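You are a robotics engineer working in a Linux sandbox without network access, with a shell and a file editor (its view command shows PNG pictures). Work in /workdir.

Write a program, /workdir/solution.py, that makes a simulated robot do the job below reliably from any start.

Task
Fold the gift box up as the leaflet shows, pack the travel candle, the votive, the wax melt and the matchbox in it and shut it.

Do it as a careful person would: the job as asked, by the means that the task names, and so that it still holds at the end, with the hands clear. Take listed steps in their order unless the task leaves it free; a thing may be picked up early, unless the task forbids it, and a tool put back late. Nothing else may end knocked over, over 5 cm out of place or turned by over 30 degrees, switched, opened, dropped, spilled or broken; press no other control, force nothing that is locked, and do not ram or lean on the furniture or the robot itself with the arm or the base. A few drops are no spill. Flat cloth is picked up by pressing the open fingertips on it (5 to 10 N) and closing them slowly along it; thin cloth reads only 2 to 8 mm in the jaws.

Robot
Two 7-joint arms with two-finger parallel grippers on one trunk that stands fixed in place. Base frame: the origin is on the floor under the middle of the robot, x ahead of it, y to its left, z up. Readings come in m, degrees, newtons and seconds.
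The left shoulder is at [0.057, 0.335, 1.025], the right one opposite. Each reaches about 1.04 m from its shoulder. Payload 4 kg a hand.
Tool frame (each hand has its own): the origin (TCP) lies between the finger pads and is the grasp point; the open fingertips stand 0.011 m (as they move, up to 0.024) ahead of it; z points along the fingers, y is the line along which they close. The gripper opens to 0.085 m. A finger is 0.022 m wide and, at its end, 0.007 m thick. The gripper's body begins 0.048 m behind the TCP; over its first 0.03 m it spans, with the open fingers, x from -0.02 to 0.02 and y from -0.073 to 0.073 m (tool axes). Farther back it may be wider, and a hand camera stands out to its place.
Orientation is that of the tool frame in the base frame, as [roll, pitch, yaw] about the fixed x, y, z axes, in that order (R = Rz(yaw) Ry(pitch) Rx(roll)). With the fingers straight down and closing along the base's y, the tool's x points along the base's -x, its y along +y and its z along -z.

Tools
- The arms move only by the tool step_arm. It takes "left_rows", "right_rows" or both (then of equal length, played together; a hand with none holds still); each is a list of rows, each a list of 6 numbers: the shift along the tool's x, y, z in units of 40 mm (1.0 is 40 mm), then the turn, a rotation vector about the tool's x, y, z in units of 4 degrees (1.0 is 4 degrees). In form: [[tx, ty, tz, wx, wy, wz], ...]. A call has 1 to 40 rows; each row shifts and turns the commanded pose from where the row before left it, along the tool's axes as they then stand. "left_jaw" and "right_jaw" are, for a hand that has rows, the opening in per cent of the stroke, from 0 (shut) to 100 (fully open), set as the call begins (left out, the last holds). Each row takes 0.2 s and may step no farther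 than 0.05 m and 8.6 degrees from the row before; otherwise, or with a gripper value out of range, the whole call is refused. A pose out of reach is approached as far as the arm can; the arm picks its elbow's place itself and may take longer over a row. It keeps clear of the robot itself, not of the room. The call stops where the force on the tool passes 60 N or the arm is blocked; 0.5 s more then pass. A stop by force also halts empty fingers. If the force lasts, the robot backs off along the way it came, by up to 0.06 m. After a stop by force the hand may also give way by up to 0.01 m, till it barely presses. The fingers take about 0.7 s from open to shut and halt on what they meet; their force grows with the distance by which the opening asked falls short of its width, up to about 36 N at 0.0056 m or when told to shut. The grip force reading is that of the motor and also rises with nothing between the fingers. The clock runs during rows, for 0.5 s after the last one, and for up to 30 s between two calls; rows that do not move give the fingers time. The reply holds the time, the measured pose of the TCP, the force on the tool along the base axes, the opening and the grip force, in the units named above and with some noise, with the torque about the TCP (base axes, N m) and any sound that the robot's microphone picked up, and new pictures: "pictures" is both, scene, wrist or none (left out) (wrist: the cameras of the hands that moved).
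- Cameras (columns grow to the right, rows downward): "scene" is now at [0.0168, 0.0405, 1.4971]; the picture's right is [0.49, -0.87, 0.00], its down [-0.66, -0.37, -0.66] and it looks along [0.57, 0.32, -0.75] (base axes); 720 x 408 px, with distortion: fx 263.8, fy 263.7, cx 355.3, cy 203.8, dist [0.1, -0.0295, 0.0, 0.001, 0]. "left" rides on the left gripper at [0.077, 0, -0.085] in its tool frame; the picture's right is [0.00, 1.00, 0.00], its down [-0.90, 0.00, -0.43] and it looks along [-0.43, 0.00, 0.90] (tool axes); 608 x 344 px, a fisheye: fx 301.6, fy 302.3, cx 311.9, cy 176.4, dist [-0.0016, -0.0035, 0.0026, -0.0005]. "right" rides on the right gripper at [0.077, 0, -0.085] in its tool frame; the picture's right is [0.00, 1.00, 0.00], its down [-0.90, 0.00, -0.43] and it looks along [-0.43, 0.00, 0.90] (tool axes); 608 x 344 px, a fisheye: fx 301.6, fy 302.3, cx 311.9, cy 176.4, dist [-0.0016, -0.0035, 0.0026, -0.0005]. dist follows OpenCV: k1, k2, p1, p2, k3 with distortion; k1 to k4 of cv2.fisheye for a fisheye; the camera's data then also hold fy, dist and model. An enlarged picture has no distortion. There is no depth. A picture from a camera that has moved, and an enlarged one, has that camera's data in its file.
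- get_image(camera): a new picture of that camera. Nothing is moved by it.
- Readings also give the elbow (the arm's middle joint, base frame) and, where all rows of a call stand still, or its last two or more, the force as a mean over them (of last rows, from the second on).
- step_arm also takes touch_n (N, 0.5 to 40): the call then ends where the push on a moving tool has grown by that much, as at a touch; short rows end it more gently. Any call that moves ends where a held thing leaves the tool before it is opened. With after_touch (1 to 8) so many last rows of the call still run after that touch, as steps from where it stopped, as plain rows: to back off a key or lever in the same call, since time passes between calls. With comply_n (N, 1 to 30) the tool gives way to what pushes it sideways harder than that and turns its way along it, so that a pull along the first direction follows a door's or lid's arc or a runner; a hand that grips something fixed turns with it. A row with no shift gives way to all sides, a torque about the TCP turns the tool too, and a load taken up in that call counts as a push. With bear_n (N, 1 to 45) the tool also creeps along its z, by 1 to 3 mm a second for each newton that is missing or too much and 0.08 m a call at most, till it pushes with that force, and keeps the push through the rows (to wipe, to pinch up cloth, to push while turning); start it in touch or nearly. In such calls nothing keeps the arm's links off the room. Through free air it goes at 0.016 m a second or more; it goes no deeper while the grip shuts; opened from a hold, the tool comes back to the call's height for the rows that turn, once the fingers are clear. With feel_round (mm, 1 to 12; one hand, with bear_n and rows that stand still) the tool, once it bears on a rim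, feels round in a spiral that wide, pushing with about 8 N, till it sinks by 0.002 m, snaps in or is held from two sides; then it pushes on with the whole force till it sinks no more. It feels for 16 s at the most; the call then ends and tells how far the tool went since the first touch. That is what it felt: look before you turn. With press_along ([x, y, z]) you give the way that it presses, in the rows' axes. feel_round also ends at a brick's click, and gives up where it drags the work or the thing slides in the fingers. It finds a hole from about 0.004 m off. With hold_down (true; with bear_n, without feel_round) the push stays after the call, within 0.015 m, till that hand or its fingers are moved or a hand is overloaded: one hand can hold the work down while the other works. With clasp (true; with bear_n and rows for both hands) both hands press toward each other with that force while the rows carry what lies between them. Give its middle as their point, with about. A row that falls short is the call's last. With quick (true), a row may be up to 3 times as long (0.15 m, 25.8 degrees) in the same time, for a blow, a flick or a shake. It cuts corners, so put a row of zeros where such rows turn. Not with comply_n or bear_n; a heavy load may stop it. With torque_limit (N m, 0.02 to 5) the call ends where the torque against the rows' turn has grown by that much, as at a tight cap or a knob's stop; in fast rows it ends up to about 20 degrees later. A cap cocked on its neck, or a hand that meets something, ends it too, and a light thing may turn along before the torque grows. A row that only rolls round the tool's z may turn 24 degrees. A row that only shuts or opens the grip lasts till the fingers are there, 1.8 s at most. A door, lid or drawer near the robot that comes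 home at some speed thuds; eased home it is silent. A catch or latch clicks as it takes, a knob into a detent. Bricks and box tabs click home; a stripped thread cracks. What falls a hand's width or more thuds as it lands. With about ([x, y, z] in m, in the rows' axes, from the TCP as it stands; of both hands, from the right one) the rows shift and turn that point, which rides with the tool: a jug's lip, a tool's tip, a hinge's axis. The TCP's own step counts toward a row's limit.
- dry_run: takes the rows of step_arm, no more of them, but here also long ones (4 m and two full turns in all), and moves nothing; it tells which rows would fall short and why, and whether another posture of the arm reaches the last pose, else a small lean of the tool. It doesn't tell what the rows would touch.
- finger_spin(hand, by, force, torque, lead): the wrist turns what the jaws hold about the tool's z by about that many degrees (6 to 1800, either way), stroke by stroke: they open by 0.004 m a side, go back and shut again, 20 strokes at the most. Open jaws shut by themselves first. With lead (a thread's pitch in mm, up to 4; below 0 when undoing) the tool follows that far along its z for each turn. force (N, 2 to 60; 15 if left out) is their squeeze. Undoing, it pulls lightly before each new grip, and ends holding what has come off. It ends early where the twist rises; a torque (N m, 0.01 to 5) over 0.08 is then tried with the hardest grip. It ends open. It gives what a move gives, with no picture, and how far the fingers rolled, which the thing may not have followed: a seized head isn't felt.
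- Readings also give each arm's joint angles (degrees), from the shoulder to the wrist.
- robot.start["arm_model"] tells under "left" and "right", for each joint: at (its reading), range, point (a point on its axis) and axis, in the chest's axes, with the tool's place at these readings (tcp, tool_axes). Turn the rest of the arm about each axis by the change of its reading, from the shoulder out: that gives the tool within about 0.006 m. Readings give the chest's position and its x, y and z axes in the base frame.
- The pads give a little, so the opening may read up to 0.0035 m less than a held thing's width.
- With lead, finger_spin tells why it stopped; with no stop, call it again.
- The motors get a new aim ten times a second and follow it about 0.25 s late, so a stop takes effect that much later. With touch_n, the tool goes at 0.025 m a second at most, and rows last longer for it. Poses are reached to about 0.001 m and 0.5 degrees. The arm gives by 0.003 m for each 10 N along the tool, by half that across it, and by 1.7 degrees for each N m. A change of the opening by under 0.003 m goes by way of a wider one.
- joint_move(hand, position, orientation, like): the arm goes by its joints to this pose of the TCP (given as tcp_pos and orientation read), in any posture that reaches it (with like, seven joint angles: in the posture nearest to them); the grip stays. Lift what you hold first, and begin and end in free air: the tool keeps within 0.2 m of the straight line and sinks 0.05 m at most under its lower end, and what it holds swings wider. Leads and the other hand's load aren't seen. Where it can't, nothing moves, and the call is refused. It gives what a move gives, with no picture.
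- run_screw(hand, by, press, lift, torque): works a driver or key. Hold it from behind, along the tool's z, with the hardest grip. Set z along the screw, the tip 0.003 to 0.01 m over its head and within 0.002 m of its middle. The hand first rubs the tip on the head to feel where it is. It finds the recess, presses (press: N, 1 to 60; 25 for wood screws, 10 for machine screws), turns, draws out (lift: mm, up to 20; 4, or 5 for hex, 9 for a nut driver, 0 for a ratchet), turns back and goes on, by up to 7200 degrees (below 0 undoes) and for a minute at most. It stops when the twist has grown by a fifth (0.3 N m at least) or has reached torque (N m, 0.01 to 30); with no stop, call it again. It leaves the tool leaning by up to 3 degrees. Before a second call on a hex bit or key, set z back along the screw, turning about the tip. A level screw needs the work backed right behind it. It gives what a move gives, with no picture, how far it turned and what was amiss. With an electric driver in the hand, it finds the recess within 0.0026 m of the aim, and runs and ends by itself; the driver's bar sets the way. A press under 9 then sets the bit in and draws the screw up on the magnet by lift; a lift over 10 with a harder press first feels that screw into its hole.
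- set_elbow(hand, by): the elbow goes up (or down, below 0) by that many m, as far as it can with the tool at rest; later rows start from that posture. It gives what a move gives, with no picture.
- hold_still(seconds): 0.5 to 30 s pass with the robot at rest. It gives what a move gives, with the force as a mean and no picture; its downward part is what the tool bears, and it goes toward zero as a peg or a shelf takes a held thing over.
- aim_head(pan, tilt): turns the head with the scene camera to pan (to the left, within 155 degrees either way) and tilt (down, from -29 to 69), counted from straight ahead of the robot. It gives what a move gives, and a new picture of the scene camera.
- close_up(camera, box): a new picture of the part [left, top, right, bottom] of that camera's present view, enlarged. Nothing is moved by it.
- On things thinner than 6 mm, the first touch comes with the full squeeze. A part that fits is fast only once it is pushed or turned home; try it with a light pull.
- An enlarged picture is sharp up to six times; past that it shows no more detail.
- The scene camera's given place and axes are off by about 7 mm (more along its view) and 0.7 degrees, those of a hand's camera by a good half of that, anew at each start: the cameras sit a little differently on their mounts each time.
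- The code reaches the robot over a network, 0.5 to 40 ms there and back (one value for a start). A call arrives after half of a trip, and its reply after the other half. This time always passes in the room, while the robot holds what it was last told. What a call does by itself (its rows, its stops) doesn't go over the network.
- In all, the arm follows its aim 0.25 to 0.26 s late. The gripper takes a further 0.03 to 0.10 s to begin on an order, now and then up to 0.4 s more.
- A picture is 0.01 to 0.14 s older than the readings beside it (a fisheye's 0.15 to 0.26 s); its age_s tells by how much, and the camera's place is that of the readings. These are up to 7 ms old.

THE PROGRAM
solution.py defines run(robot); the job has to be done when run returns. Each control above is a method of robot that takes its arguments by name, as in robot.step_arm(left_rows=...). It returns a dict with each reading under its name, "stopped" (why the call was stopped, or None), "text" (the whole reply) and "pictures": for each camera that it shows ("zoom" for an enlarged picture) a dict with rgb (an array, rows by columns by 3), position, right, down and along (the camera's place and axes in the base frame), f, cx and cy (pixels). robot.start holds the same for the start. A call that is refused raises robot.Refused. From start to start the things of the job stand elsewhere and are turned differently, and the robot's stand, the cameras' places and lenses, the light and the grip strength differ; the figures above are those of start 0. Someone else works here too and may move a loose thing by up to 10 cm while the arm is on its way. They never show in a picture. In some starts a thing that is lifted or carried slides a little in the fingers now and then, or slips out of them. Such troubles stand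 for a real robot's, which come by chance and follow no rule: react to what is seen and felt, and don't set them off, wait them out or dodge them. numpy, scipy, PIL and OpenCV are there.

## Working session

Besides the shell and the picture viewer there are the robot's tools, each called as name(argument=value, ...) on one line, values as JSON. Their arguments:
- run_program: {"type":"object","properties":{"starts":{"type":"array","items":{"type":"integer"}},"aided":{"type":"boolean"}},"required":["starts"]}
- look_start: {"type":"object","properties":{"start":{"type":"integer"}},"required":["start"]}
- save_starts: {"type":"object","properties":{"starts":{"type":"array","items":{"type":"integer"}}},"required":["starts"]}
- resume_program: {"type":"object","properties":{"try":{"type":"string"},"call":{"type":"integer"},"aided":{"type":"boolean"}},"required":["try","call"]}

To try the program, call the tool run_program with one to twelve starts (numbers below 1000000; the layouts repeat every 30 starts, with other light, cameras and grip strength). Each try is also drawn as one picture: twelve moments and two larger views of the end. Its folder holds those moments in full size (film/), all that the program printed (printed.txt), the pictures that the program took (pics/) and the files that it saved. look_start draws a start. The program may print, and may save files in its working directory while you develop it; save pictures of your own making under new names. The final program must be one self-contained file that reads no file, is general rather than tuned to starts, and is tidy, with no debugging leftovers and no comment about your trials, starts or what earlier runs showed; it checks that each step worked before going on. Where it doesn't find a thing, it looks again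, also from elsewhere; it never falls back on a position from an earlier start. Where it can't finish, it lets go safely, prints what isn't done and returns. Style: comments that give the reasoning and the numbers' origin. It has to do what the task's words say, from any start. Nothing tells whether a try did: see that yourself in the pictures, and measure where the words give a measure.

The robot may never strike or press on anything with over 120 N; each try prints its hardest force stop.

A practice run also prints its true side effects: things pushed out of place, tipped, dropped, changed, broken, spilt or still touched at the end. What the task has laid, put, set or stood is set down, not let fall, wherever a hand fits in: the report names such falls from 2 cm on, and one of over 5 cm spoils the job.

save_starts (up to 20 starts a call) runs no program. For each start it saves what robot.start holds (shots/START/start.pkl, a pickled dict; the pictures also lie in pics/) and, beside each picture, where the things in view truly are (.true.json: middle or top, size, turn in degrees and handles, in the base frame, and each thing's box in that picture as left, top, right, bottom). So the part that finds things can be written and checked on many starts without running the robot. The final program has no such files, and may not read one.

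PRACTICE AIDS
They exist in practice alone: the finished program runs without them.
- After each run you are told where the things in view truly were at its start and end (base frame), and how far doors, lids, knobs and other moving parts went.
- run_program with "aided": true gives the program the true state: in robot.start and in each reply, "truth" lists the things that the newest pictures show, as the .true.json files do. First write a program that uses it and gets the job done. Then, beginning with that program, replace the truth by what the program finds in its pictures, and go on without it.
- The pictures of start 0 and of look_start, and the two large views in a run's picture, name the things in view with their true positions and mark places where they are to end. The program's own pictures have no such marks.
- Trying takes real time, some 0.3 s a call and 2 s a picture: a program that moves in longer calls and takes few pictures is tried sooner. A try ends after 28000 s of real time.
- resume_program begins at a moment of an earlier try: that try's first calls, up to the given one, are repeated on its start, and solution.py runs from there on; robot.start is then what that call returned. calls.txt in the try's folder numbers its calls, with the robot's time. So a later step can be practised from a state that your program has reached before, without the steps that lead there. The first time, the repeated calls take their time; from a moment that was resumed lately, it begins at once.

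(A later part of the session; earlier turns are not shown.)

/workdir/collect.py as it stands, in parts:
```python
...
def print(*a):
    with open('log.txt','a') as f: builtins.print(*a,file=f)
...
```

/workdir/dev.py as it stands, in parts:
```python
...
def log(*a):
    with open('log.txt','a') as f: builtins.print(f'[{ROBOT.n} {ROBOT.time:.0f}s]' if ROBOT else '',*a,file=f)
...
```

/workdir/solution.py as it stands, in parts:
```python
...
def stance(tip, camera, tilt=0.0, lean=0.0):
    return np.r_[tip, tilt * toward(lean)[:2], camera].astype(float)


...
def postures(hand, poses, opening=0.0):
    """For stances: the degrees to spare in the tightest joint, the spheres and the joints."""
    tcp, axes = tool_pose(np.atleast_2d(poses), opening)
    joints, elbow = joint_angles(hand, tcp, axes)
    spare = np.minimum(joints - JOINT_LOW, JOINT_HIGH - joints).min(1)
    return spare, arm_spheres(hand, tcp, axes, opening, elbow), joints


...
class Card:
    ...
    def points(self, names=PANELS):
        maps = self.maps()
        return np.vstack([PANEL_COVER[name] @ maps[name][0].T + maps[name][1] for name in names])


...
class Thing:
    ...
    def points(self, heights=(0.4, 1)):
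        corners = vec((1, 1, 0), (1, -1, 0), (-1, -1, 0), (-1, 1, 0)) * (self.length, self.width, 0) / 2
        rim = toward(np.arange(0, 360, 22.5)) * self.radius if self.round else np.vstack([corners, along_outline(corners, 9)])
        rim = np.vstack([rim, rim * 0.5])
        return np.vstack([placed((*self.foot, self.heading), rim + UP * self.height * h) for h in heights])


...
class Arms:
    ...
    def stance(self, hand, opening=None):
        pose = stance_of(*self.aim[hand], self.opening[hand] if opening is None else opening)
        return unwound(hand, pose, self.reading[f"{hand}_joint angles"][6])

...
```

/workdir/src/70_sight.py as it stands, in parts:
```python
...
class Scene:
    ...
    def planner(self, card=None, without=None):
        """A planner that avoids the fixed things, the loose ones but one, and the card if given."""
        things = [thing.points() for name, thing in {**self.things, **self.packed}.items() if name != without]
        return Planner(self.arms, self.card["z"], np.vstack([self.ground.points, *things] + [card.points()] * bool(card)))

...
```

run_program(starts=[60,62,67,72], aided=true)

```text
start 60: the program ran to its end; ended at 13 s after 6 calls; force stops 0; side effects: none; picture: runs/043_start60/film.png
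truly, at the start (base frame, m): gift box middle [0.604, 0.075, 0.741], turned -58.0 degrees; travel candle middle [0.481, 0.241, 0.753], turned 29.0 degrees; gift box inside top [0.606, 0.075, 0.743], turned -58.0 degrees; votive middle [0.729, -0.093, 0.754], turned 173.0 degrees; wax melt middle [0.65, 0.29, 0.749], turned 33.0 degrees; matchbox middle [0.821, 0.021, 0.748], turned 115.0 degrees; gift box right front ear middle [0.582, -0.044, 0.741], turned to 0.0 degrees (shut 90.0, open 0.0); gift box inner wall middle [0.5, 0.009, 0.741], turned to 0.0 degrees (shut 90.0, open 0.0); gift box wall top middle [0.517, 0.02, 0.741], turned to 0.0 degrees (shut 90.0, open 0.0); gift box front wall middle [0.535, 0.031, 0.741], turned to -0.0 degrees (shut 90.0, open 0.0); gift box left back ear middle [0.626, 0.193, 0.741], turned to 0.0 degrees (shut 90.0, open 0.0); gift box right side middle [0.651, -0.001, 0.741], turned to 0.0 degrees (shut 90.0, open 0.0); gift box left side middle [0.557, 0.15, 0.741], turned to 0.0 degrees (shut 90.0, open 0.0); leaflet middle [0.802, 0.427, 0.873], turned -47.0 degrees; gift box left lid wing middle [0.698, 0.227, 0.741], turned to 0.0 degrees (shut 90.0, open 0.0); gift box left front ear middle [0.488, 0.106, 0.741], turned to 0.0 degrees (shut 90.0, open 0.0)
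truly, at the end (base frame, m): gift box middle [0.604, 0.075, 0.741], turned -58.0 degrees; travel candle middle [0.481, 0.241, 0.753], turned 29.0 degrees; gift box inside top [0.606, 0.075, 0.743], turned -58.0 degrees; votive middle [0.729, -0.093, 0.754], turned 173.0 degrees; wax melt middle [0.65, 0.29, 0.749], turned 33.0 degrees; matchbox middle [0.821, 0.021, 0.748], turned 115.0 degrees
truly, parts that move: gift box right front ear turns from 90 (shut) to 0 (open) degrees: 0 at the start, 0 to 0 on the way, 0 at the end; gift box inner wall turns from 90 (shut) to 0 (open) degrees: 0 at the start, 0 to 0 on the way, 0 at the end; gift box wall top turns from 90 (shut) to 0 (open) degrees: 0 at the start, 0 to 0 on the way, 0 at the end; gift box front wall turns from 90 (shut) to 0 (open) degrees: -0 at the start, -0 to -0 on the way, -0 at the end; gift box left back ear turns from 90 (shut) to 0 (open) degrees: 0 at the start, 0 to 0 on the way, 0 at the end; gift box right side turns from 90 (shut) to 0 (open) degrees: 0 at the start, 0 to 0 on the way, 0 at the end; gift box left side turns from 90 (shut) to 0 (open) degrees: 0 at the start, 0 to 0 on the way, 0 at the end; gift box left lid wing turns from 90 (shut) to 0 (open) degrees: 0 at the start, 0 to 0 on the way, 0 at the end

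start 62: the program ran to its end; ended at 13 s after 6 calls; force stops 0; side effects: none; picture: runs/043_start62/film.png
truly, at the start (base frame, m): gift box middle [0.598, -0.002, 0.741], turned -43.0 degrees; travel candle middle [0.401, 0.251, 0.753], turned -48.0 degrees; gift box inside top [0.599, -0.001, 0.743], turned -43.0 degrees; votive middle [0.68, -0.153, 0.754], turned -150.0 degrees; wax melt middle [0.523, 0.163, 0.749], turned 76.0 degrees; matchbox middle [0.749, -0.27, 0.748], turned -72.0 degrees; gift box inner wall middle [0.514, -0.092, 0.741], turned to 0.0 degrees (shut 90.0, open 0.0); gift box wall top middle [0.528, -0.077, 0.741], turned to 0.0 degrees (shut 90.0, open 0.0); gift box right front ear middle [0.607, -0.123, 0.741], turned to 0.0 degrees (shut 90.0, open 0.0); gift box front wall middle [0.542, -0.062, 0.741], turned to -0.0 degrees (shut 90.0, open 0.0); gift box left front ear middle [0.477, -0.001, 0.741], turned to 0.0 degrees (shut 90.0, open 0.0); gift box right side middle [0.663, -0.063, 0.741], turned to 0.0 degrees (shut 90.0, open 0.0); gift box left back ear middle [0.589, 0.117, 0.741], turned to 0.0 degrees (shut 90.0, open 0.0); gift box left side middle [0.533, 0.059, 0.741], turned to 0.0 degrees (shut 90.0, open 0.0); gift box left lid wing middle [0.65, 0.169, 0.741], turned to 0.0 degrees (shut 90.0, open 0.0); gift box back wall middle [0.654, 0.057, 0.741], turned to -0.0 degrees (shut 90.0, open 0.0)
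truly, at the end (base frame, m): gift box middle [0.598, -0.002, 0.741], turned -43.0 degrees; travel candle middle [0.401, 0.251, 0.753], turned -48.0 degrees; gift box inside top [0.599, -0.001, 0.743], turned -43.0 degrees; votive middle [0.68, -0.153, 0.754], turned -150.0 degrees; wax melt middle [0.523, 0.163, 0.749], turned 76.0 degrees; matchbox middle [0.749, -0.27, 0.748], turned -72.0 degrees
truly, parts that move: gift box inner wall turns from 90 (shut) to 0 (open) degrees: 0 at the start, 0 to 0 on the way, 0 at the end; gift box wall top turns from 90 (shut) to 0 (open) degrees: 0 at the start, 0 to 0 on the way, 0 at the end; gift box right front ear turns from 90 (shut) to 0 (open) degrees: 0 at the start, 0 to 0 on the way, 0 at the end; gift box front wall turns from 90 (shut) to 0 (open) degrees: -0 at the start, -0 to -0 on the way, -0 at the end; gift box left front ear turns from 90 (shut) to 0 (open) degrees: 0 at the start, 0 to 0 on the way, 0 at the end; gift box right side turns from 90 (shut) to 0 (open) degrees: 0 at the start, 0 to 0 on the way, 0 at the end; gift box left back ear turns from 90 (shut) to 0 (open) degrees: 0 at the start, 0 to 0 on the way, 0 at the end; gift box left side turns from 90 (shut) to 0 (open) degrees: 0 at the start, 0 to 0 on the way, 0 at the end

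start 67: the program ran to its end; ended at 15 s after 7 calls; force stops 0; side effects: none; picture: runs/043_start67/film.png
truly, at the start (base frame, m): gift box middle [0.468, -0.328, 0.741], turned -123.0 degrees; travel candle middle [0.459, -0.05, 0.753], turned 59.0 degrees; gift box inside top [0.469, -0.329, 0.743], turned -123.0 degrees; votive middle [0.45, -0.491, 0.754], turned 63.0 degrees; wax melt middle [0.524, -0.175, 0.749], turned 116.0 degrees; matchbox middle [0.505, -0.639, 0.748], turned -107.0 degrees; gift box right side middle [0.419, -0.403, 0.741], turned to 0.0 degrees (shut 90.0, open 0.0); gift box right back ear middle [0.487, -0.447, 0.741], turned to 0.0 degrees (shut 90.0, open 0.0); gift box right front ear middle [0.351, -0.358, 0.741], turned to 0.0 degrees (shut 90.0, open 0.0); gift box right lid wing middle [0.558, -0.483, 0.741], turned to 0.0 degrees (shut 90.0, open 0.0); gift box back wall middle [0.536, -0.373, 0.741], turned to -0.0 degrees (shut 90.0, open 0.0); gift box left front ear middle [0.448, -0.209, 0.741], turned to 0.0 degrees (shut 90.0, open 0.0); gift box front wall middle [0.399, -0.284, 0.741], turned to -0.0 degrees (shut 90.0, open 0.0); gift box wall top middle [0.382, -0.272, 0.741], turned to 0.0 degrees (shut 90.0, open 0.0); gift box inner wall middle [0.365, -0.261, 0.741], turned to 0.0 degrees (shut 90.0, open 0.0); gift box lid middle [0.6, -0.415, 0.741], turned to -0.0 degrees (shut 90.0, open 0.0)
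truly, at the end (base frame, m): gift box middle [0.468, -0.328, 0.741], turned -123.0 degrees; travel candle middle [0.459, -0.05, 0.753], turned 59.0 degrees; gift box inside top [0.469, -0.329, 0.743], turned -123.0 degrees; votive middle [0.45, -0.491, 0.754], turned 63.0 degrees; wax melt middle [0.524, -0.175, 0.749], turned 116.0 degrees; matchbox middle [0.505, -0.639, 0.748], turned -107.0 degrees
truly, parts that move: gift box right side turns from 90 (shut) to 0 (open) degrees: 0 at the start, 0 to 0 on the way, 0 at the end; gift box right back ear turns from 90 (shut) to 0 (open) degrees: 0 at the start, 0 to 0 on the way, 0 at the end; gift box right front ear turns from 90 (shut) to 0 (open) degrees: 0 at the start, 0 to 0 on the way, 0 at the end; gift box right lid wing turns from 90 (shut) to 0 (open) degrees: 0 at the start, 0 to 0 on the way, 0 at the end; gift box back wall turns from 90 (shut) to 0 (open) degrees: -0 at the start, -0 to -0 on the way, -0 at the end; gift box left front ear turns from 90 (shut) to 0 (open) degrees: 0 at the start, 0 to 0 on the way, 0 at the end; gift box front wall turns from 90 (shut) to 0 (open) degrees: -0 at the start, -0 to -0 on the way, -0 at the end; gift box wall top turns from 90 (shut) to 0 (open) degrees: 0 at the start, 0 to 0 on the way, 0 at the end

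start 72: the program ran to its end; ended at 15 s after 7 calls; force stops 0; side effects: none; picture: runs/043_start72/film.png
truly, at the start (base frame, m): gift box middle [0.518, -0.535, 0.741], turned 82.0 degrees; travel candle middle [0.515, -0.25, 0.753], turned 88.0 degrees; gift box inside top [0.516, -0.534, 0.743], turned 82.0 degrees; votive middle [0.682, -0.762, 0.754], turned 87.0 degrees; wax melt middle [0.473, -0.338, 0.749], turned 124.0 degrees; matchbox middle [0.461, -0.757, 0.748], turned -167.0 degrees; gift box left back ear middle [0.425, -0.611, 0.741], turned to 0.0 degrees (shut 90.0, open 0.0); gift box left side middle [0.505, -0.623, 0.741], turned to 0.0 degrees (shut 90.0, open 0.0); gift box back wall middle [0.437, -0.523, 0.741], turned to -0.0 degrees (shut 90.0, open 0.0); gift box left lid wing middle [0.347, -0.591, 0.741], turned to 0.0 degrees (shut 90.0, open 0.0); gift box left front ear middle [0.586, -0.634, 0.741], turned to 0.0 degrees (shut 90.0, open 0.0); gift box lid middle [0.361, -0.512, 0.741], turned to -0.0 degrees (shut 90.0, open 0.0); gift box front wall middle [0.599, -0.546, 0.741], turned to -0.0 degrees (shut 90.0, open 0.0); gift box right back ear middle [0.45, -0.435, 0.741], turned to 0.0 degrees (shut 90.0, open 0.0); gift box right side middle [0.53, -0.446, 0.741], turned to 0.0 degrees (shut 90.0, open 0.0); gift box wall top middle [0.619, -0.549, 0.741], turned to -0.0 degrees (shut 90.0, open 0.0)
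truly, at the end (base frame, m): gift box middle [0.518, -0.535, 0.741], turned 82.0 degrees; travel candle middle [0.515, -0.25, 0.753], turned 88.0 degrees; gift box inside top [0.516, -0.534, 0.743], turned 82.0 degrees; votive middle [0.682, -0.762, 0.754], turned 87.0 degrees; wax melt middle [0.473, -0.338, 0.749], turned 124.0 degrees; matchbox middle [0.461, -0.757, 0.748], turned -167.0 degrees; gift box left lid wing middle [0.347, -0.591, 0.741], turned to 0.0 degrees (shut 90.0, open 0.0); gift box lid flap middle [0.29, -0.502, 0.741], turned to -0.0 degrees (shut 90.0, open 0.0); gift box left back ear middle [0.425, -0.611, 0.741], turned to 0.0 degrees (shut 90.0, open 0.0); gift box lid middle [0.361, -0.512, 0.741], turned to -0.0 degrees (shut 90.0, open 0.0)
truly, parts that move: gift box left back ear turns from 90 (shut) to 0 (open) degrees: 0 at the start, 0 to 0 on the way, 0 at the end; gift box left side turns from 90 (shut) to 0 (open) degrees: 0 at the start, 0 to 0 on the way, 0 at the end; gift box back wall turns from 90 (shut) to 0 (open) degrees: -0 at the start, -0 to -0 on the way, -0 at the end; gift box left lid wing turns from 90 (shut) to 0 (open) degrees: 0 at the start, 0 to 0 on the way, 0 at the end; gift box left front ear turns from 90 (shut) to 0 (open) degrees: 0 at the start, 0 to 0 on the way, 0 at the end; gift box lid turns from 90 (shut) to 0 (open) degrees: -0 at the start, -0 to -0 on the way, -0 at the end; gift box front wall turns from 90 (shut) to 0 (open) degrees: -0 at the start, -0 to -0 on the way, -0 at the end; gift box right back ear turns from 90 (shut) to 0 (open) degrees: 0 at the start, 0 to 0 on the way, 0 at the end
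```

```bash
cd /workdir; for s in 60 62 67 72; do cat runs/*_start$s/log.txt | cut -c1-420; echo; done
```

```text
[0 0s] STEP 0 find the things
[4 11s]   survey 0.8s at [614.6  67.7 749.5 301.3] err [-11.8  -5.3  -9.5] 0.7 TC[-12.2   6.6] matchbox[-9.6 10. ] votive[-8.7  7.7] WM[-13.7   9.2]
[4 11s] FAILED AttributeError("'NoneType' object has no attribute 'points'") planner:1257 < calibrate:1309 < find_things:1721 < run:1882

[0 0s] STEP 0 find the things
[4 11s]   survey 0.8s at [599.8   1.1 737.4 317. ] err [ 0.8 -3.5  2.6] -0.0 TC[-3.7  0.1] matchbox[-0.2 -6.8] votive[-0.9 -4.8] WM[-3.8 -0.9]
[4 11s] FAILED AttributeError("'NoneType' object has no attribute 'points'") planner:1257 < calibrate:1309 < find_things:1721 < run:1882

[0 0s] STEP 0 find the things
[3 13s]     left hand out of reach, approached as far as the arm can: row 1
[5 13s]   survey 0.8s at [ 456.  -326.1  741.7  236.7] err [-5.  11.  -1.7] 0.3 TC[10.1 -0.8] matchbox[13.4 -1.5] votive[12.1 -1.2] WM[11.9 -0.8]
[5 13s] FAILED AttributeError("'NoneType' object has no attribute 'points'") planner:1257 < calibrate:1309 < find_things:1721 < run:1882

[0 0s] STEP 0 find the things
[3 13s]     left hand out of reach, approached as far as the arm can: row 1
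[5 13s]   survey 0.8s at [ 513.6 -527.8  754.4   81.7] err [ -6.5  -5.4 -14.4] 0.3 TC[ 3.2 -1.3] matchbox[  4.3 -11.2] votive[  6.1 -10. ] WM[ 2.3 -2.1]
[5 13s] FAILED AttributeError("'NoneType' object has no attribute 'points'") planner:1257 < calibrate:1309 < find_things:1721 < run:1882
```

```bash
cd /workdir; cat runs/043_start67/calls.txt; python3 - <<'E'
def sub(f,a,b):
    s=open(f).read(); assert s.count(a)>=1,(f,a); open(f,'w').write(s.replace(a,b,1))
sub('src/70_sight.py','''*things] + [card.points()] * bool(card)))''','''*things] + ([card.points()] if card else [])))''')
import pickle,numpy as np
for s in (7,12):
    r=pickle.load(open(f'shots/{s}/start.pkl','rb')); print({k:v for k,v in r.items() if 'left' in k and ('joint' in k or 'tcp' in k or 'elbow' in k or 'ori' in k)})
E
cat > mock.py <<'E'
"""A kinematic stand-in that renders nothing: only to catch slips in the code."""
E
rm mock.py; python3 -m pyflakes solution.py 2>&1 | head; python3 - <<'E'
import sys; sys.path.insert(0,'/workdir')
import solution as s,pickle,numpy as np
np.set_printoptions(suppress=True,precision=1,linewidth=200)
for y,x in ((600,360),(-730,150),(730,150),(-600,360)):
    h='left' if y>0 else 'right'
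    sp,_,q=s.postures(h,s.stance((x,y,1060),np.sign(y)*90)); print(sp,q)
E
```

```text
1 9.5 s step_arm
2 10.4 s step_arm
3 12.8 s set_elbow
4 12.8 s get_image
5 13.2 s close_up
6 14.3 s step_arm
7 15.0 s step_arm
{'left_tcp_pos': [0.3737, -0.0444, 1.0734], 'left_orientation': [180.0, 0.0, -180.0], 'left_joint angles': [54.6, 24.5, 7.8, 70.2, -3.2, 85.6, 132.7], 'left_elbow': [0.1677, 0.1922, 1.4062]}
{'left_tcp_pos': [0.3731, -0.0477, 1.0009], 'left_orientation': [180.0, 0.0, -180.0], 'left_joint angles': [52.5, 26.7, 3.6, 80.0, -1.7, 73.4, 131.2], 'left_elbow': [0.1811, 0.1835, 1.3986]}
python3.13: No module named pyflakes
[4.2] [[ 41.5  12.2   0.   85.7  -0.   82.2 -48.5]]
[4.8] [[ 77.2  12.8  -0.   84.8   0.   82.4 -12.8]]
[4.8] [[ 77.2  12.8  -0.   84.8   0.   82.4 -12.8]]
[4.2] [[ 41.5  12.2   0.   85.7  -0.   82.2 -48.5]]
```

```bash
cd /workdir; ./B until=16; cat > L <<'E'
#!/bin/bash
# usage: L start [first [last]] -> lines of the newest log of that start
d=$(ls -d /workdir/runs/*_start$1 | tail -1); echo $d
sed -n "${2:-1},${3:-\$}p" $d/log.txt | sed 's/array(//g;s/)//g;s/  */ /g;s/\[ /[/g;s/ \]/]/g;s/\.\([] ,]\)/\1/g' | cut -c1-330; tail -n 3 $d/printed.txt
E
```

```text
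(no output)
```

run_program(starts=[60,62,72], aided=true)

```text
start 60: the program ran to its end; ended at 156 s after 52 calls; force stops 0; side effects: none; picture: runs/044_start60/film.png
truly, at the start (base frame, m): gift box middle [0.604, 0.075, 0.741], turned -58.0 degrees; travel candle middle [0.481, 0.241, 0.753], turned 29.0 degrees; gift box inside top [0.606, 0.075, 0.743], turned -58.0 degrees; votive middle [0.729, -0.093, 0.754], turned 173.0 degrees; wax melt middle [0.65, 0.29, 0.749], turned 33.0 degrees; matchbox middle [0.821, 0.021, 0.748], turned 115.0 degrees; gift box right front ear middle [0.582, -0.044, 0.741], turned to 0.0 degrees (shut 90.0, open 0.0); gift box inner wall middle [0.5, 0.009, 0.741], turned to 0.0 degrees (shut 90.0, open 0.0); gift box wall top middle [0.517, 0.02, 0.741], turned to 0.0 degrees (shut 90.0, open 0.0); gift box front wall middle [0.535, 0.031, 0.741], turned to -0.0 degrees (shut 90.0, open 0.0); gift box left back ear middle [0.626, 0.193, 0.741], turned to 0.0 degrees (shut 90.0, open 0.0); gift box right side middle [0.651, -0.001, 0.741], turned to 0.0 degrees (shut 90.0, open 0.0); gift box left side middle [0.557, 0.15, 0.741], turned to 0.0 degrees (shut 90.0, open 0.0); leaflet middle [0.802, 0.427, 0.873], turned -47.0 degrees; gift box left lid wing middle [0.698, 0.227, 0.741], turned to 0.0 degrees (shut 90.0, open 0.0); gift box left front ear middle [0.488, 0.106, 0.741], turned to 0.0 degrees (shut 90.0, open 0.0)
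truly, at the end (base frame, m): gift box middle [0.471, 0.186, 0.741], turned -110.0 degrees; travel candle middle [0.516, 0.396, 0.753], turned 30.0 degrees; gift box inside top [0.472, 0.185, 0.743], turned -110.0 degrees; votive middle [0.729, -0.093, 0.754], turned 173.0 degrees; wax melt middle [0.65, 0.29, 0.749], turned 33.0 degrees; matchbox middle [0.821, 0.021, 0.748], turned 115.0 degrees; gift box back wall middle [0.547, 0.157, 0.742], turned to 0.0 degrees (shut 90.0, open 0.0); gift box left side middle [0.502, 0.269, 0.742], turned to 0.5 degrees (shut 90.0, open 0.0); gift box right side middle [0.44, 0.102, 0.742], turned to 0.5 degrees (shut 90.0, open 0.0); gift box front wall middle [0.394, 0.214, 0.742], turned to 0.3 degrees (shut 90.0, open 0.0); gift box left back ear middle [0.577, 0.241, 0.742], turned to 0.7 degrees (shut 90.0, open 0.0); gift box right back ear middle [0.516, 0.074, 0.742], turned to 0.4 degrees (shut 90.0, open 0.0); gift box wall top middle [0.374, 0.221, 0.742], turned to -0.0 degrees (shut 90.0, open 0.0); gift box left front ear middle [0.425, 0.297, 0.742], turned to 0.0 degrees (shut 90.0, open 0.0); gift box right front ear middle [0.363, 0.131, 0.742], turned to 0.0 degrees (shut 90.0, open 0.0); gift box inner wall middle [0.355, 0.228, 0.742], turned to -0.0 degrees (shut 90.0, open 0.0)
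truly, parts that move: gift box right front ear turns from 90 (shut) to 0 (open) degrees: 0 at the start, 0 to 0 on the way, 0 at the end; gift box inner wall turns from 90 (shut) to 0 (open) degrees: 0 at the start, 0 to 0 on the way, -0 at the end; gift box wall top turns from 90 (shut) to 0 (open) degrees: 0 at the start, 0 to 0 on the way, -0 at the end; gift box front wall turns from 90 (shut) to 0 (open) degrees: -0 at the start, -0 to 0.3 on the way, 0.3 at the end; gift box left back ear turns from 90 (shut) to 0 (open) degrees: 0 at the start, 0 to 0.7 on the way, 0.7 at the end; gift box right side turns from 90 (shut) to 0 (open) degrees: 0 at the start, 0 to 0.5 on the way, 0.5 at the end; gift box left side turns from 90 (shut) to 0 (open) degrees: 0 at the start, 0 to 0.5 on the way, 0.5 at the end; gift box left lid wing turns from 90 (shut) to 0 (open) degrees: 0 at the start, 0 to 0 on the way, 0 at the end
solution.py:634: RuntimeWarning: overflow encountered in multiply
  near_votive = depth_in(closed(labels != LABEL["votive"], size)) * spacing < 4

start 62: the program ran to its end; ended at 173 s after 66 calls; force stops 0; side effects: none; picture: runs/044_start62/film.png
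truly, at the start (base frame, m): gift box middle [0.598, -0.002, 0.741], turned -43.0 degrees; travel candle middle [0.401, 0.251, 0.753], turned -48.0 degrees; gift box inside top [0.599, -0.001, 0.743], turned -43.0 degrees; votive middle [0.68, -0.153, 0.754], turned -150.0 degrees; wax melt middle [0.523, 0.163, 0.749], turned 76.0 degrees; matchbox middle [0.749, -0.27, 0.748], turned -72.0 degrees; gift box inner wall middle [0.514, -0.092, 0.741], turned to 0.0 degrees (shut 90.0, open 0.0); gift box wall top middle [0.528, -0.077, 0.741], turned to 0.0 degrees (shut 90.0, open 0.0); gift box right front ear middle [0.607, -0.123, 0.741], turned to 0.0 degrees (shut 90.0, open 0.0); gift box front wall middle [0.542, -0.062, 0.741], turned to -0.0 degrees (shut 90.0, open 0.0); gift box left front ear middle [0.477, -0.001, 0.741], turned to 0.0 degrees (shut 90.0, open 0.0); gift box right side middle [0.663, -0.063, 0.741], turned to 0.0 degrees (shut 90.0, open 0.0); gift box left back ear middle [0.589, 0.117, 0.741], turned to 0.0 degrees (shut 90.0, open 0.0); gift box left side middle [0.533, 0.059, 0.741], turned to 0.0 degrees (shut 90.0, open 0.0); gift box left lid wing middle [0.65, 0.169, 0.741], turned to 0.0 degrees (shut 90.0, open 0.0); gift box back wall middle [0.654, 0.057, 0.741], turned to -0.0 degrees (shut 90.0, open 0.0)
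truly, at the end (base frame, m): gift box middle [0.49, 0.077, 0.741], turned -86.0 degrees; travel candle middle [0.396, 0.272, 0.753], turned -47.0 degrees; gift box inside top [0.492, 0.077, 0.743], turned -86.0 degrees; votive middle [0.68, -0.153, 0.754], turned -150.0 degrees; wax melt middle [0.606, 0.262, 0.749], turned 77.0 degrees; matchbox middle [0.749, -0.27, 0.748], turned -72.0 degrees; gift box back wall middle [0.572, 0.082, 0.742], turned to 0.1 degrees (shut 90.0, open 0.0); gift box left side middle [0.484, 0.166, 0.742], turned to 0.5 degrees (shut 90.0, open 0.0); gift box front wall middle [0.408, 0.072, 0.742], turned to 0.3 degrees (shut 90.0, open 0.0); gift box left back ear middle [0.565, 0.171, 0.742], turned to 0.4 degrees (shut 90.0, open 0.0); gift box right side middle [0.496, -0.012, 0.742], turned to 0.5 degrees (shut 90.0, open 0.0); gift box wall top middle [0.388, 0.071, 0.742], turned to -0.0 degrees (shut 90.0, open 0.0); gift box right back ear middle [0.576, -0.006, 0.742], turned to 0.3 degrees (shut 90.0, open 0.0); gift box left front ear middle [0.402, 0.161, 0.742], turned to 0.0 degrees (shut 90.0, open 0.0); gift box inner wall middle [0.367, 0.069, 0.742], turned to -0.0 degrees (shut 90.0, open 0.0); gift box right front ear middle [0.414, -0.017, 0.742], turned to 0.0 degrees (shut 90.0, open 0.0)
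truly, parts that move: gift box inner wall turns from 90 (shut) to 0 (open) degrees: 0 at the start, 0 to 0 on the way, -0 at the end; gift box wall top turns from 90 (shut) to 0 (open) degrees: 0 at the start, 0 to 0 on the way, -0 at the end; gift box right front ear turns from 90 (shut) to 0 (open) degrees: 0 at the start, 0 to 0 on the way, 0 at the end; gift box front wall turns from 90 (shut) to 0 (open) degrees: -0 at the start, -0 to 0.3 on the way, 0.3 at the end; gift box left front ear turns from 90 (shut) to 0 (open) degrees: 0 at the start, 0 to 0 on the way, 0 at the end; gift box right side turns from 90 (shut) to 0 (open) degrees: 0 at the start, 0 to 0.5 on the way, 0.5 at the end; gift box left back ear turns from 90 (shut) to 0 (open) degrees: 0 at the start, 0 to 0.5 on the way, 0.4 at the end; gift box left side turns from 90 (shut) to 0 (open) degrees: 0 at the start, 0 to 0.5 on the way, 0.5 at the end
solution.py:634: RuntimeWarning: overflow encountered in multiply
  near_votive = depth_in(closed(labels != LABEL["votive"], size)) * spacing < 4

start 72: the program ran to its end; ended at 56 s after 24 calls; force stops 0; side effects: none; picture: runs/044_start72/film.png
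truly, at the start (base frame, m): gift box middle [0.518, -0.535, 0.741], turned 82.0 degrees; travel candle middle [0.515, -0.25, 0.753], turned 88.0 degrees; gift box inside top [0.516, -0.534, 0.743], turned 82.0 degrees; votive middle [0.682, -0.762, 0.754], turned 87.0 degrees; wax melt middle [0.473, -0.338, 0.749], turned 124.0 degrees; matchbox middle [0.461, -0.757, 0.748], turned -167.0 degrees; gift box left back ear middle [0.425, -0.611, 0.741], turned to 0.0 degrees (shut 90.0, open 0.0); gift box left side middle [0.505, -0.623, 0.741], turned to 0.0 degrees (shut 90.0, open 0.0); gift box back wall middle [0.437, -0.523, 0.741], turned to -0.0 degrees (shut 90.0, open 0.0); gift box left lid wing middle [0.347, -0.591, 0.741], turned to 0.0 degrees (shut 90.0, open 0.0); gift box left front ear middle [0.586, -0.634, 0.741], turned to 0.0 degrees (shut 90.0, open 0.0); gift box lid middle [0.361, -0.512, 0.741], turned to -0.0 degrees (shut 90.0, open 0.0); gift box front wall middle [0.599, -0.546, 0.741], turned to -0.0 degrees (shut 90.0, open 0.0); gift box right back ear middle [0.45, -0.435, 0.741], turned to 0.0 degrees (shut 90.0, open 0.0); gift box right side middle [0.53, -0.446, 0.741], turned to 0.0 degrees (shut 90.0, open 0.0); gift box wall top middle [0.619, -0.549, 0.741], turned to -0.0 degrees (shut 90.0, open 0.0)
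truly, at the end (base frame, m): gift box middle [0.518, -0.535, 0.741], turned 82.0 degrees; travel candle middle [0.515, -0.25, 0.753], turned 88.0 degrees; gift box inside top [0.516, -0.534, 0.743], turned 82.0 degrees; votive middle [0.682, -0.762, 0.754], turned 87.0 degrees; wax melt middle [0.473, -0.338, 0.749], turned 124.0 degrees; matchbox middle [0.461, -0.757, 0.748], turned -167.0 degrees; gift box left lid wing middle [0.347, -0.591, 0.742], turned to 0.0 degrees (shut 90.0, open 0.0); gift box lid flap middle [0.29, -0.502, 0.742], turned to -0.0 degrees (shut 90.0, open 0.0)
truly, parts that move: gift box left back ear turns from 90 (shut) to 0 (open) degrees: 0 at the start, 0 to 0 on the way, 0 at the end; gift box left side turns from 90 (shut) to 0 (open) degrees: 0 at the start, 0 to 0 on the way, 0 at the end; gift box back wall turns from 90 (shut) to 0 (open) degrees: -0 at the start, -0 to -0 on the way, 0 at the end; gift box left lid wing turns from 90 (shut) to 0 (open) degrees: 0 at the start, 0 to 0 on the way, 0 at the end; gift box left front ear turns from 90 (shut) to 0 (open) degrees: 0 at the start, 0 to 0 on the way, 0 at the end; gift box lid turns from 90 (shut) to 0 (open) degrees: -0 at the start, -0 to -0 on the way, -0 at the end; gift box front wall turns from 90 (shut) to 0 (open) degrees: -0 at the start, -0 to -0 on the way, 0 at the end; gift box right back ear turns from 90 (shut) to 0 (open) degrees: 0 at the start, 0 to 0 on the way, 0 at the end
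```

```bash
cd /workdir; for s in 60 62 72; do ./L $s; done
```

```text
/workdir/runs/044_start60
[0 0s] STEP 0 find the things
[4 11s] survey 0.7s at [614.4 67.7 749.6 301.3] err [-11.7 -5.1 -9.6] 0.7 TC[-12 6.9] matchbox[-8.9 9.9] votive[-8.9 7.7] WM[-13.7 9.4]
[18 40s] calib True 2.0s at [602.6 75.9 739.6 302] err [1.4 0.7 0.4] -0.0 {'left': [0.7, -2.8, 4.4, 0.2, -0.1, 0.2, 0.2, -0.1], 'right': [0, 0, 0, 0, 0, 0, 0, 0], 'scene': [-2.3, 0.3, -5.2, 0.3, 0.6, 0.5, -0 , 0]} {'left': [0.2, -0.1, 0], 'right': [0, 0, 0]}
[21 44s] survey 0.7s at [603.9 77.2 739.6 302] err [1.9 -1.1 0.4] 0.0 TC[-1.7 -2.1] matchbox[3.6 -1.4] votive[1.5 -2.8] WM[-1.8 -0.7]
[21 44s] STEP 1 bring the blank within reach
[21 44s] stageplan 29.5s goal [475 200 739.6 210] right ['travel candle']
[28 86s] pick travel candle left ([479.5, 242.5, 739.6], [-3.5, -0.5, 58.4], [0, 0, 90] 47.8
[33 95s] set_down travel candle [515 395 739.6] high 0.0
[36 101s] look2 0.60 0.3s at [602.9 76.1 739.6 302] err [1.5 0.3 0.4] 0.0
[43 113s] look2 0.75 0.7s at [477.1 169.2 739.6 257.7] err [2 1.4 0.4] 0.3
[43 113s] stageplan 30.1s goal [475 200 739.6 210] right []
[46 145s] look2 0.56 0.7s at [477.4 169.2 739.6 257.5] err [2 1.1 0.4] 0.5
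[50 153s] STOP stopped in row 11 (right hand: the held thing left the tool; the commanded pose is now the measured one
[50 153s] FAILED Failed('stopped in row 11 (right hand: the held thing left the tool; the commanded pose is now the measured one' move:736 < go:744 < stage:1690 < stage:1725 < run:1882
solution.py:634: RuntimeWarning: overflow encountered in multiply
  near_votive = depth_in(closed(labels != LABEL["votive"], size)) * spacing < 4
/workdir/runs/044_start62
[0 0s] STEP 0 find the things
[4 11s] survey 0.8s at [599.7 1.1 737.5 317] err [0.9 -3.4 2.5] -0.0 TC[-3.6 0.3] matchbox[-0.2 -6.7] votive[-0.9 -4.9] WM[-4 -0.9]
[9 24s] left hand out of reach, approached as far as the arm can: row 1
[19 40s] calib True 1.5s at [597.9 -0.8 739.6 316.9] err [0.8 -0.8 0.4] 0.1 {'left': [1.3, 3.1, -2.8, -0.2, 0.1, -0 , 0.1, 0], 'right': [0, 0, 0, 0, 0, 0, 0, 0], 'scene': [-1.2, -0 , 1.9, -0.1, -0 , 0 , -0 , -0]} {'left': [0.1, 0 , 0], 'right': [0, 0, 0]}
[22 44s] survey 0.8s at [598.7 0.3 739.6 317.1] err [1 -2.2 0.4] -0.1 TC[-2.4 0.8] matchbox[0.5 -6.1] votive[-0 -4.1] WM[-2.8 -0.1]
[22 44s] STEP 1 bring the blank within reach
[22 44s] stageplan 45.5s goal [500 100 739.6 210] right ['travel candle', 'wax melt']
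[29 85s] pick travel candle left ([402 , 253.9, 739.6], [-2 , -1.9, 60.4], [-0, -15, 90] 47.9
[34 93s] set_down travel candle [395 275 739.6] high 0.0
[41 102s] pick wax melt left ([523.2, 163 , 739.6], [-2.2, -1 , 57.4], [0, 0, 90] 44.6
[46 110s] set_down wax melt [605 260 739.6] high 0.0
[49 116s] look2 0.77 0.3s at [598.3 -1 739.6 317] err [0.5 -1 0.4] -0.0
[56 128s] look2 0.70 0.7s at [500.1 59 739.6 282.1] err [0.9 -0.3 0.4] -0.1
[56 128s] stageplan 49.0s goal [500 100 739.6 210] right []
[59 161s] look2 0.72 0.3s at [500.3 59.1 739.6 282.2] err [1.1 -0.5 0.4] -0.2
[64 171s] STOP stopped in row 3 (right hand: the held thing left the tool; the commanded pose is now the measured one
[64 171s] FAILED Failed('stopped in row 3 (right hand: the held thing left the tool; the commanded pose is now the measured one' move:736 < go:744 < shift:747 < lift:762 < stage:1691 < stage:1725 < run:1882
solution.py:634: RuntimeWarning: overflow encountered in multiply
  near_votive = depth_in(closed(labels != LABEL["votive"], size)) * spacing < 4
/workdir/runs/044_start72
[0 0s] STEP 0 find the things
[3 13s] left hand out of reach, approached as far as the arm can: row 1
[5 13s] survey 0.8s at [513.5 -527.7 754.5 81.7] err [-6.6 -5.5 -14.5] 0.3 TC[3.3 -1.4] matchbox[4.4 -11.3] votive[6.2 -10.1] WM[2.3 -2.2]
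[19 42s] calib True 1.8s at [516.5 -534.8 739.6 81.6] err [0.1 -1.5 0.4] 0.4 {'left': [0, 0, 0, 0, 0, 0, 0, 0], 'right': [2.4, -4.3, 2.1, 0.1, 0.3, 0 , -0.1, 0.1], 'scene': [2.7, -3.7, -6.7, 0.2, 0.2, -0.2, 0 , -0]} {'left': [0, 0, 0], 'right': [-0.1, 0.1, 0]}
[22 46s] survey 0.7s at [515 -534.1 739.6 81.5] err [-0.5 -3.1 0.4] 0.5 TC[-1.1 3.6] matchbox[3.3 -3.6] votive[4.8 -2.2] WM[-0.7 2.6]
[22 46s] STEP 1 bring the blank within reach
[22 46s] FAILED Failed('found no place where both arms can fold the box' plan:1670 < stage:1676 < stage:1725 < run:1882
```

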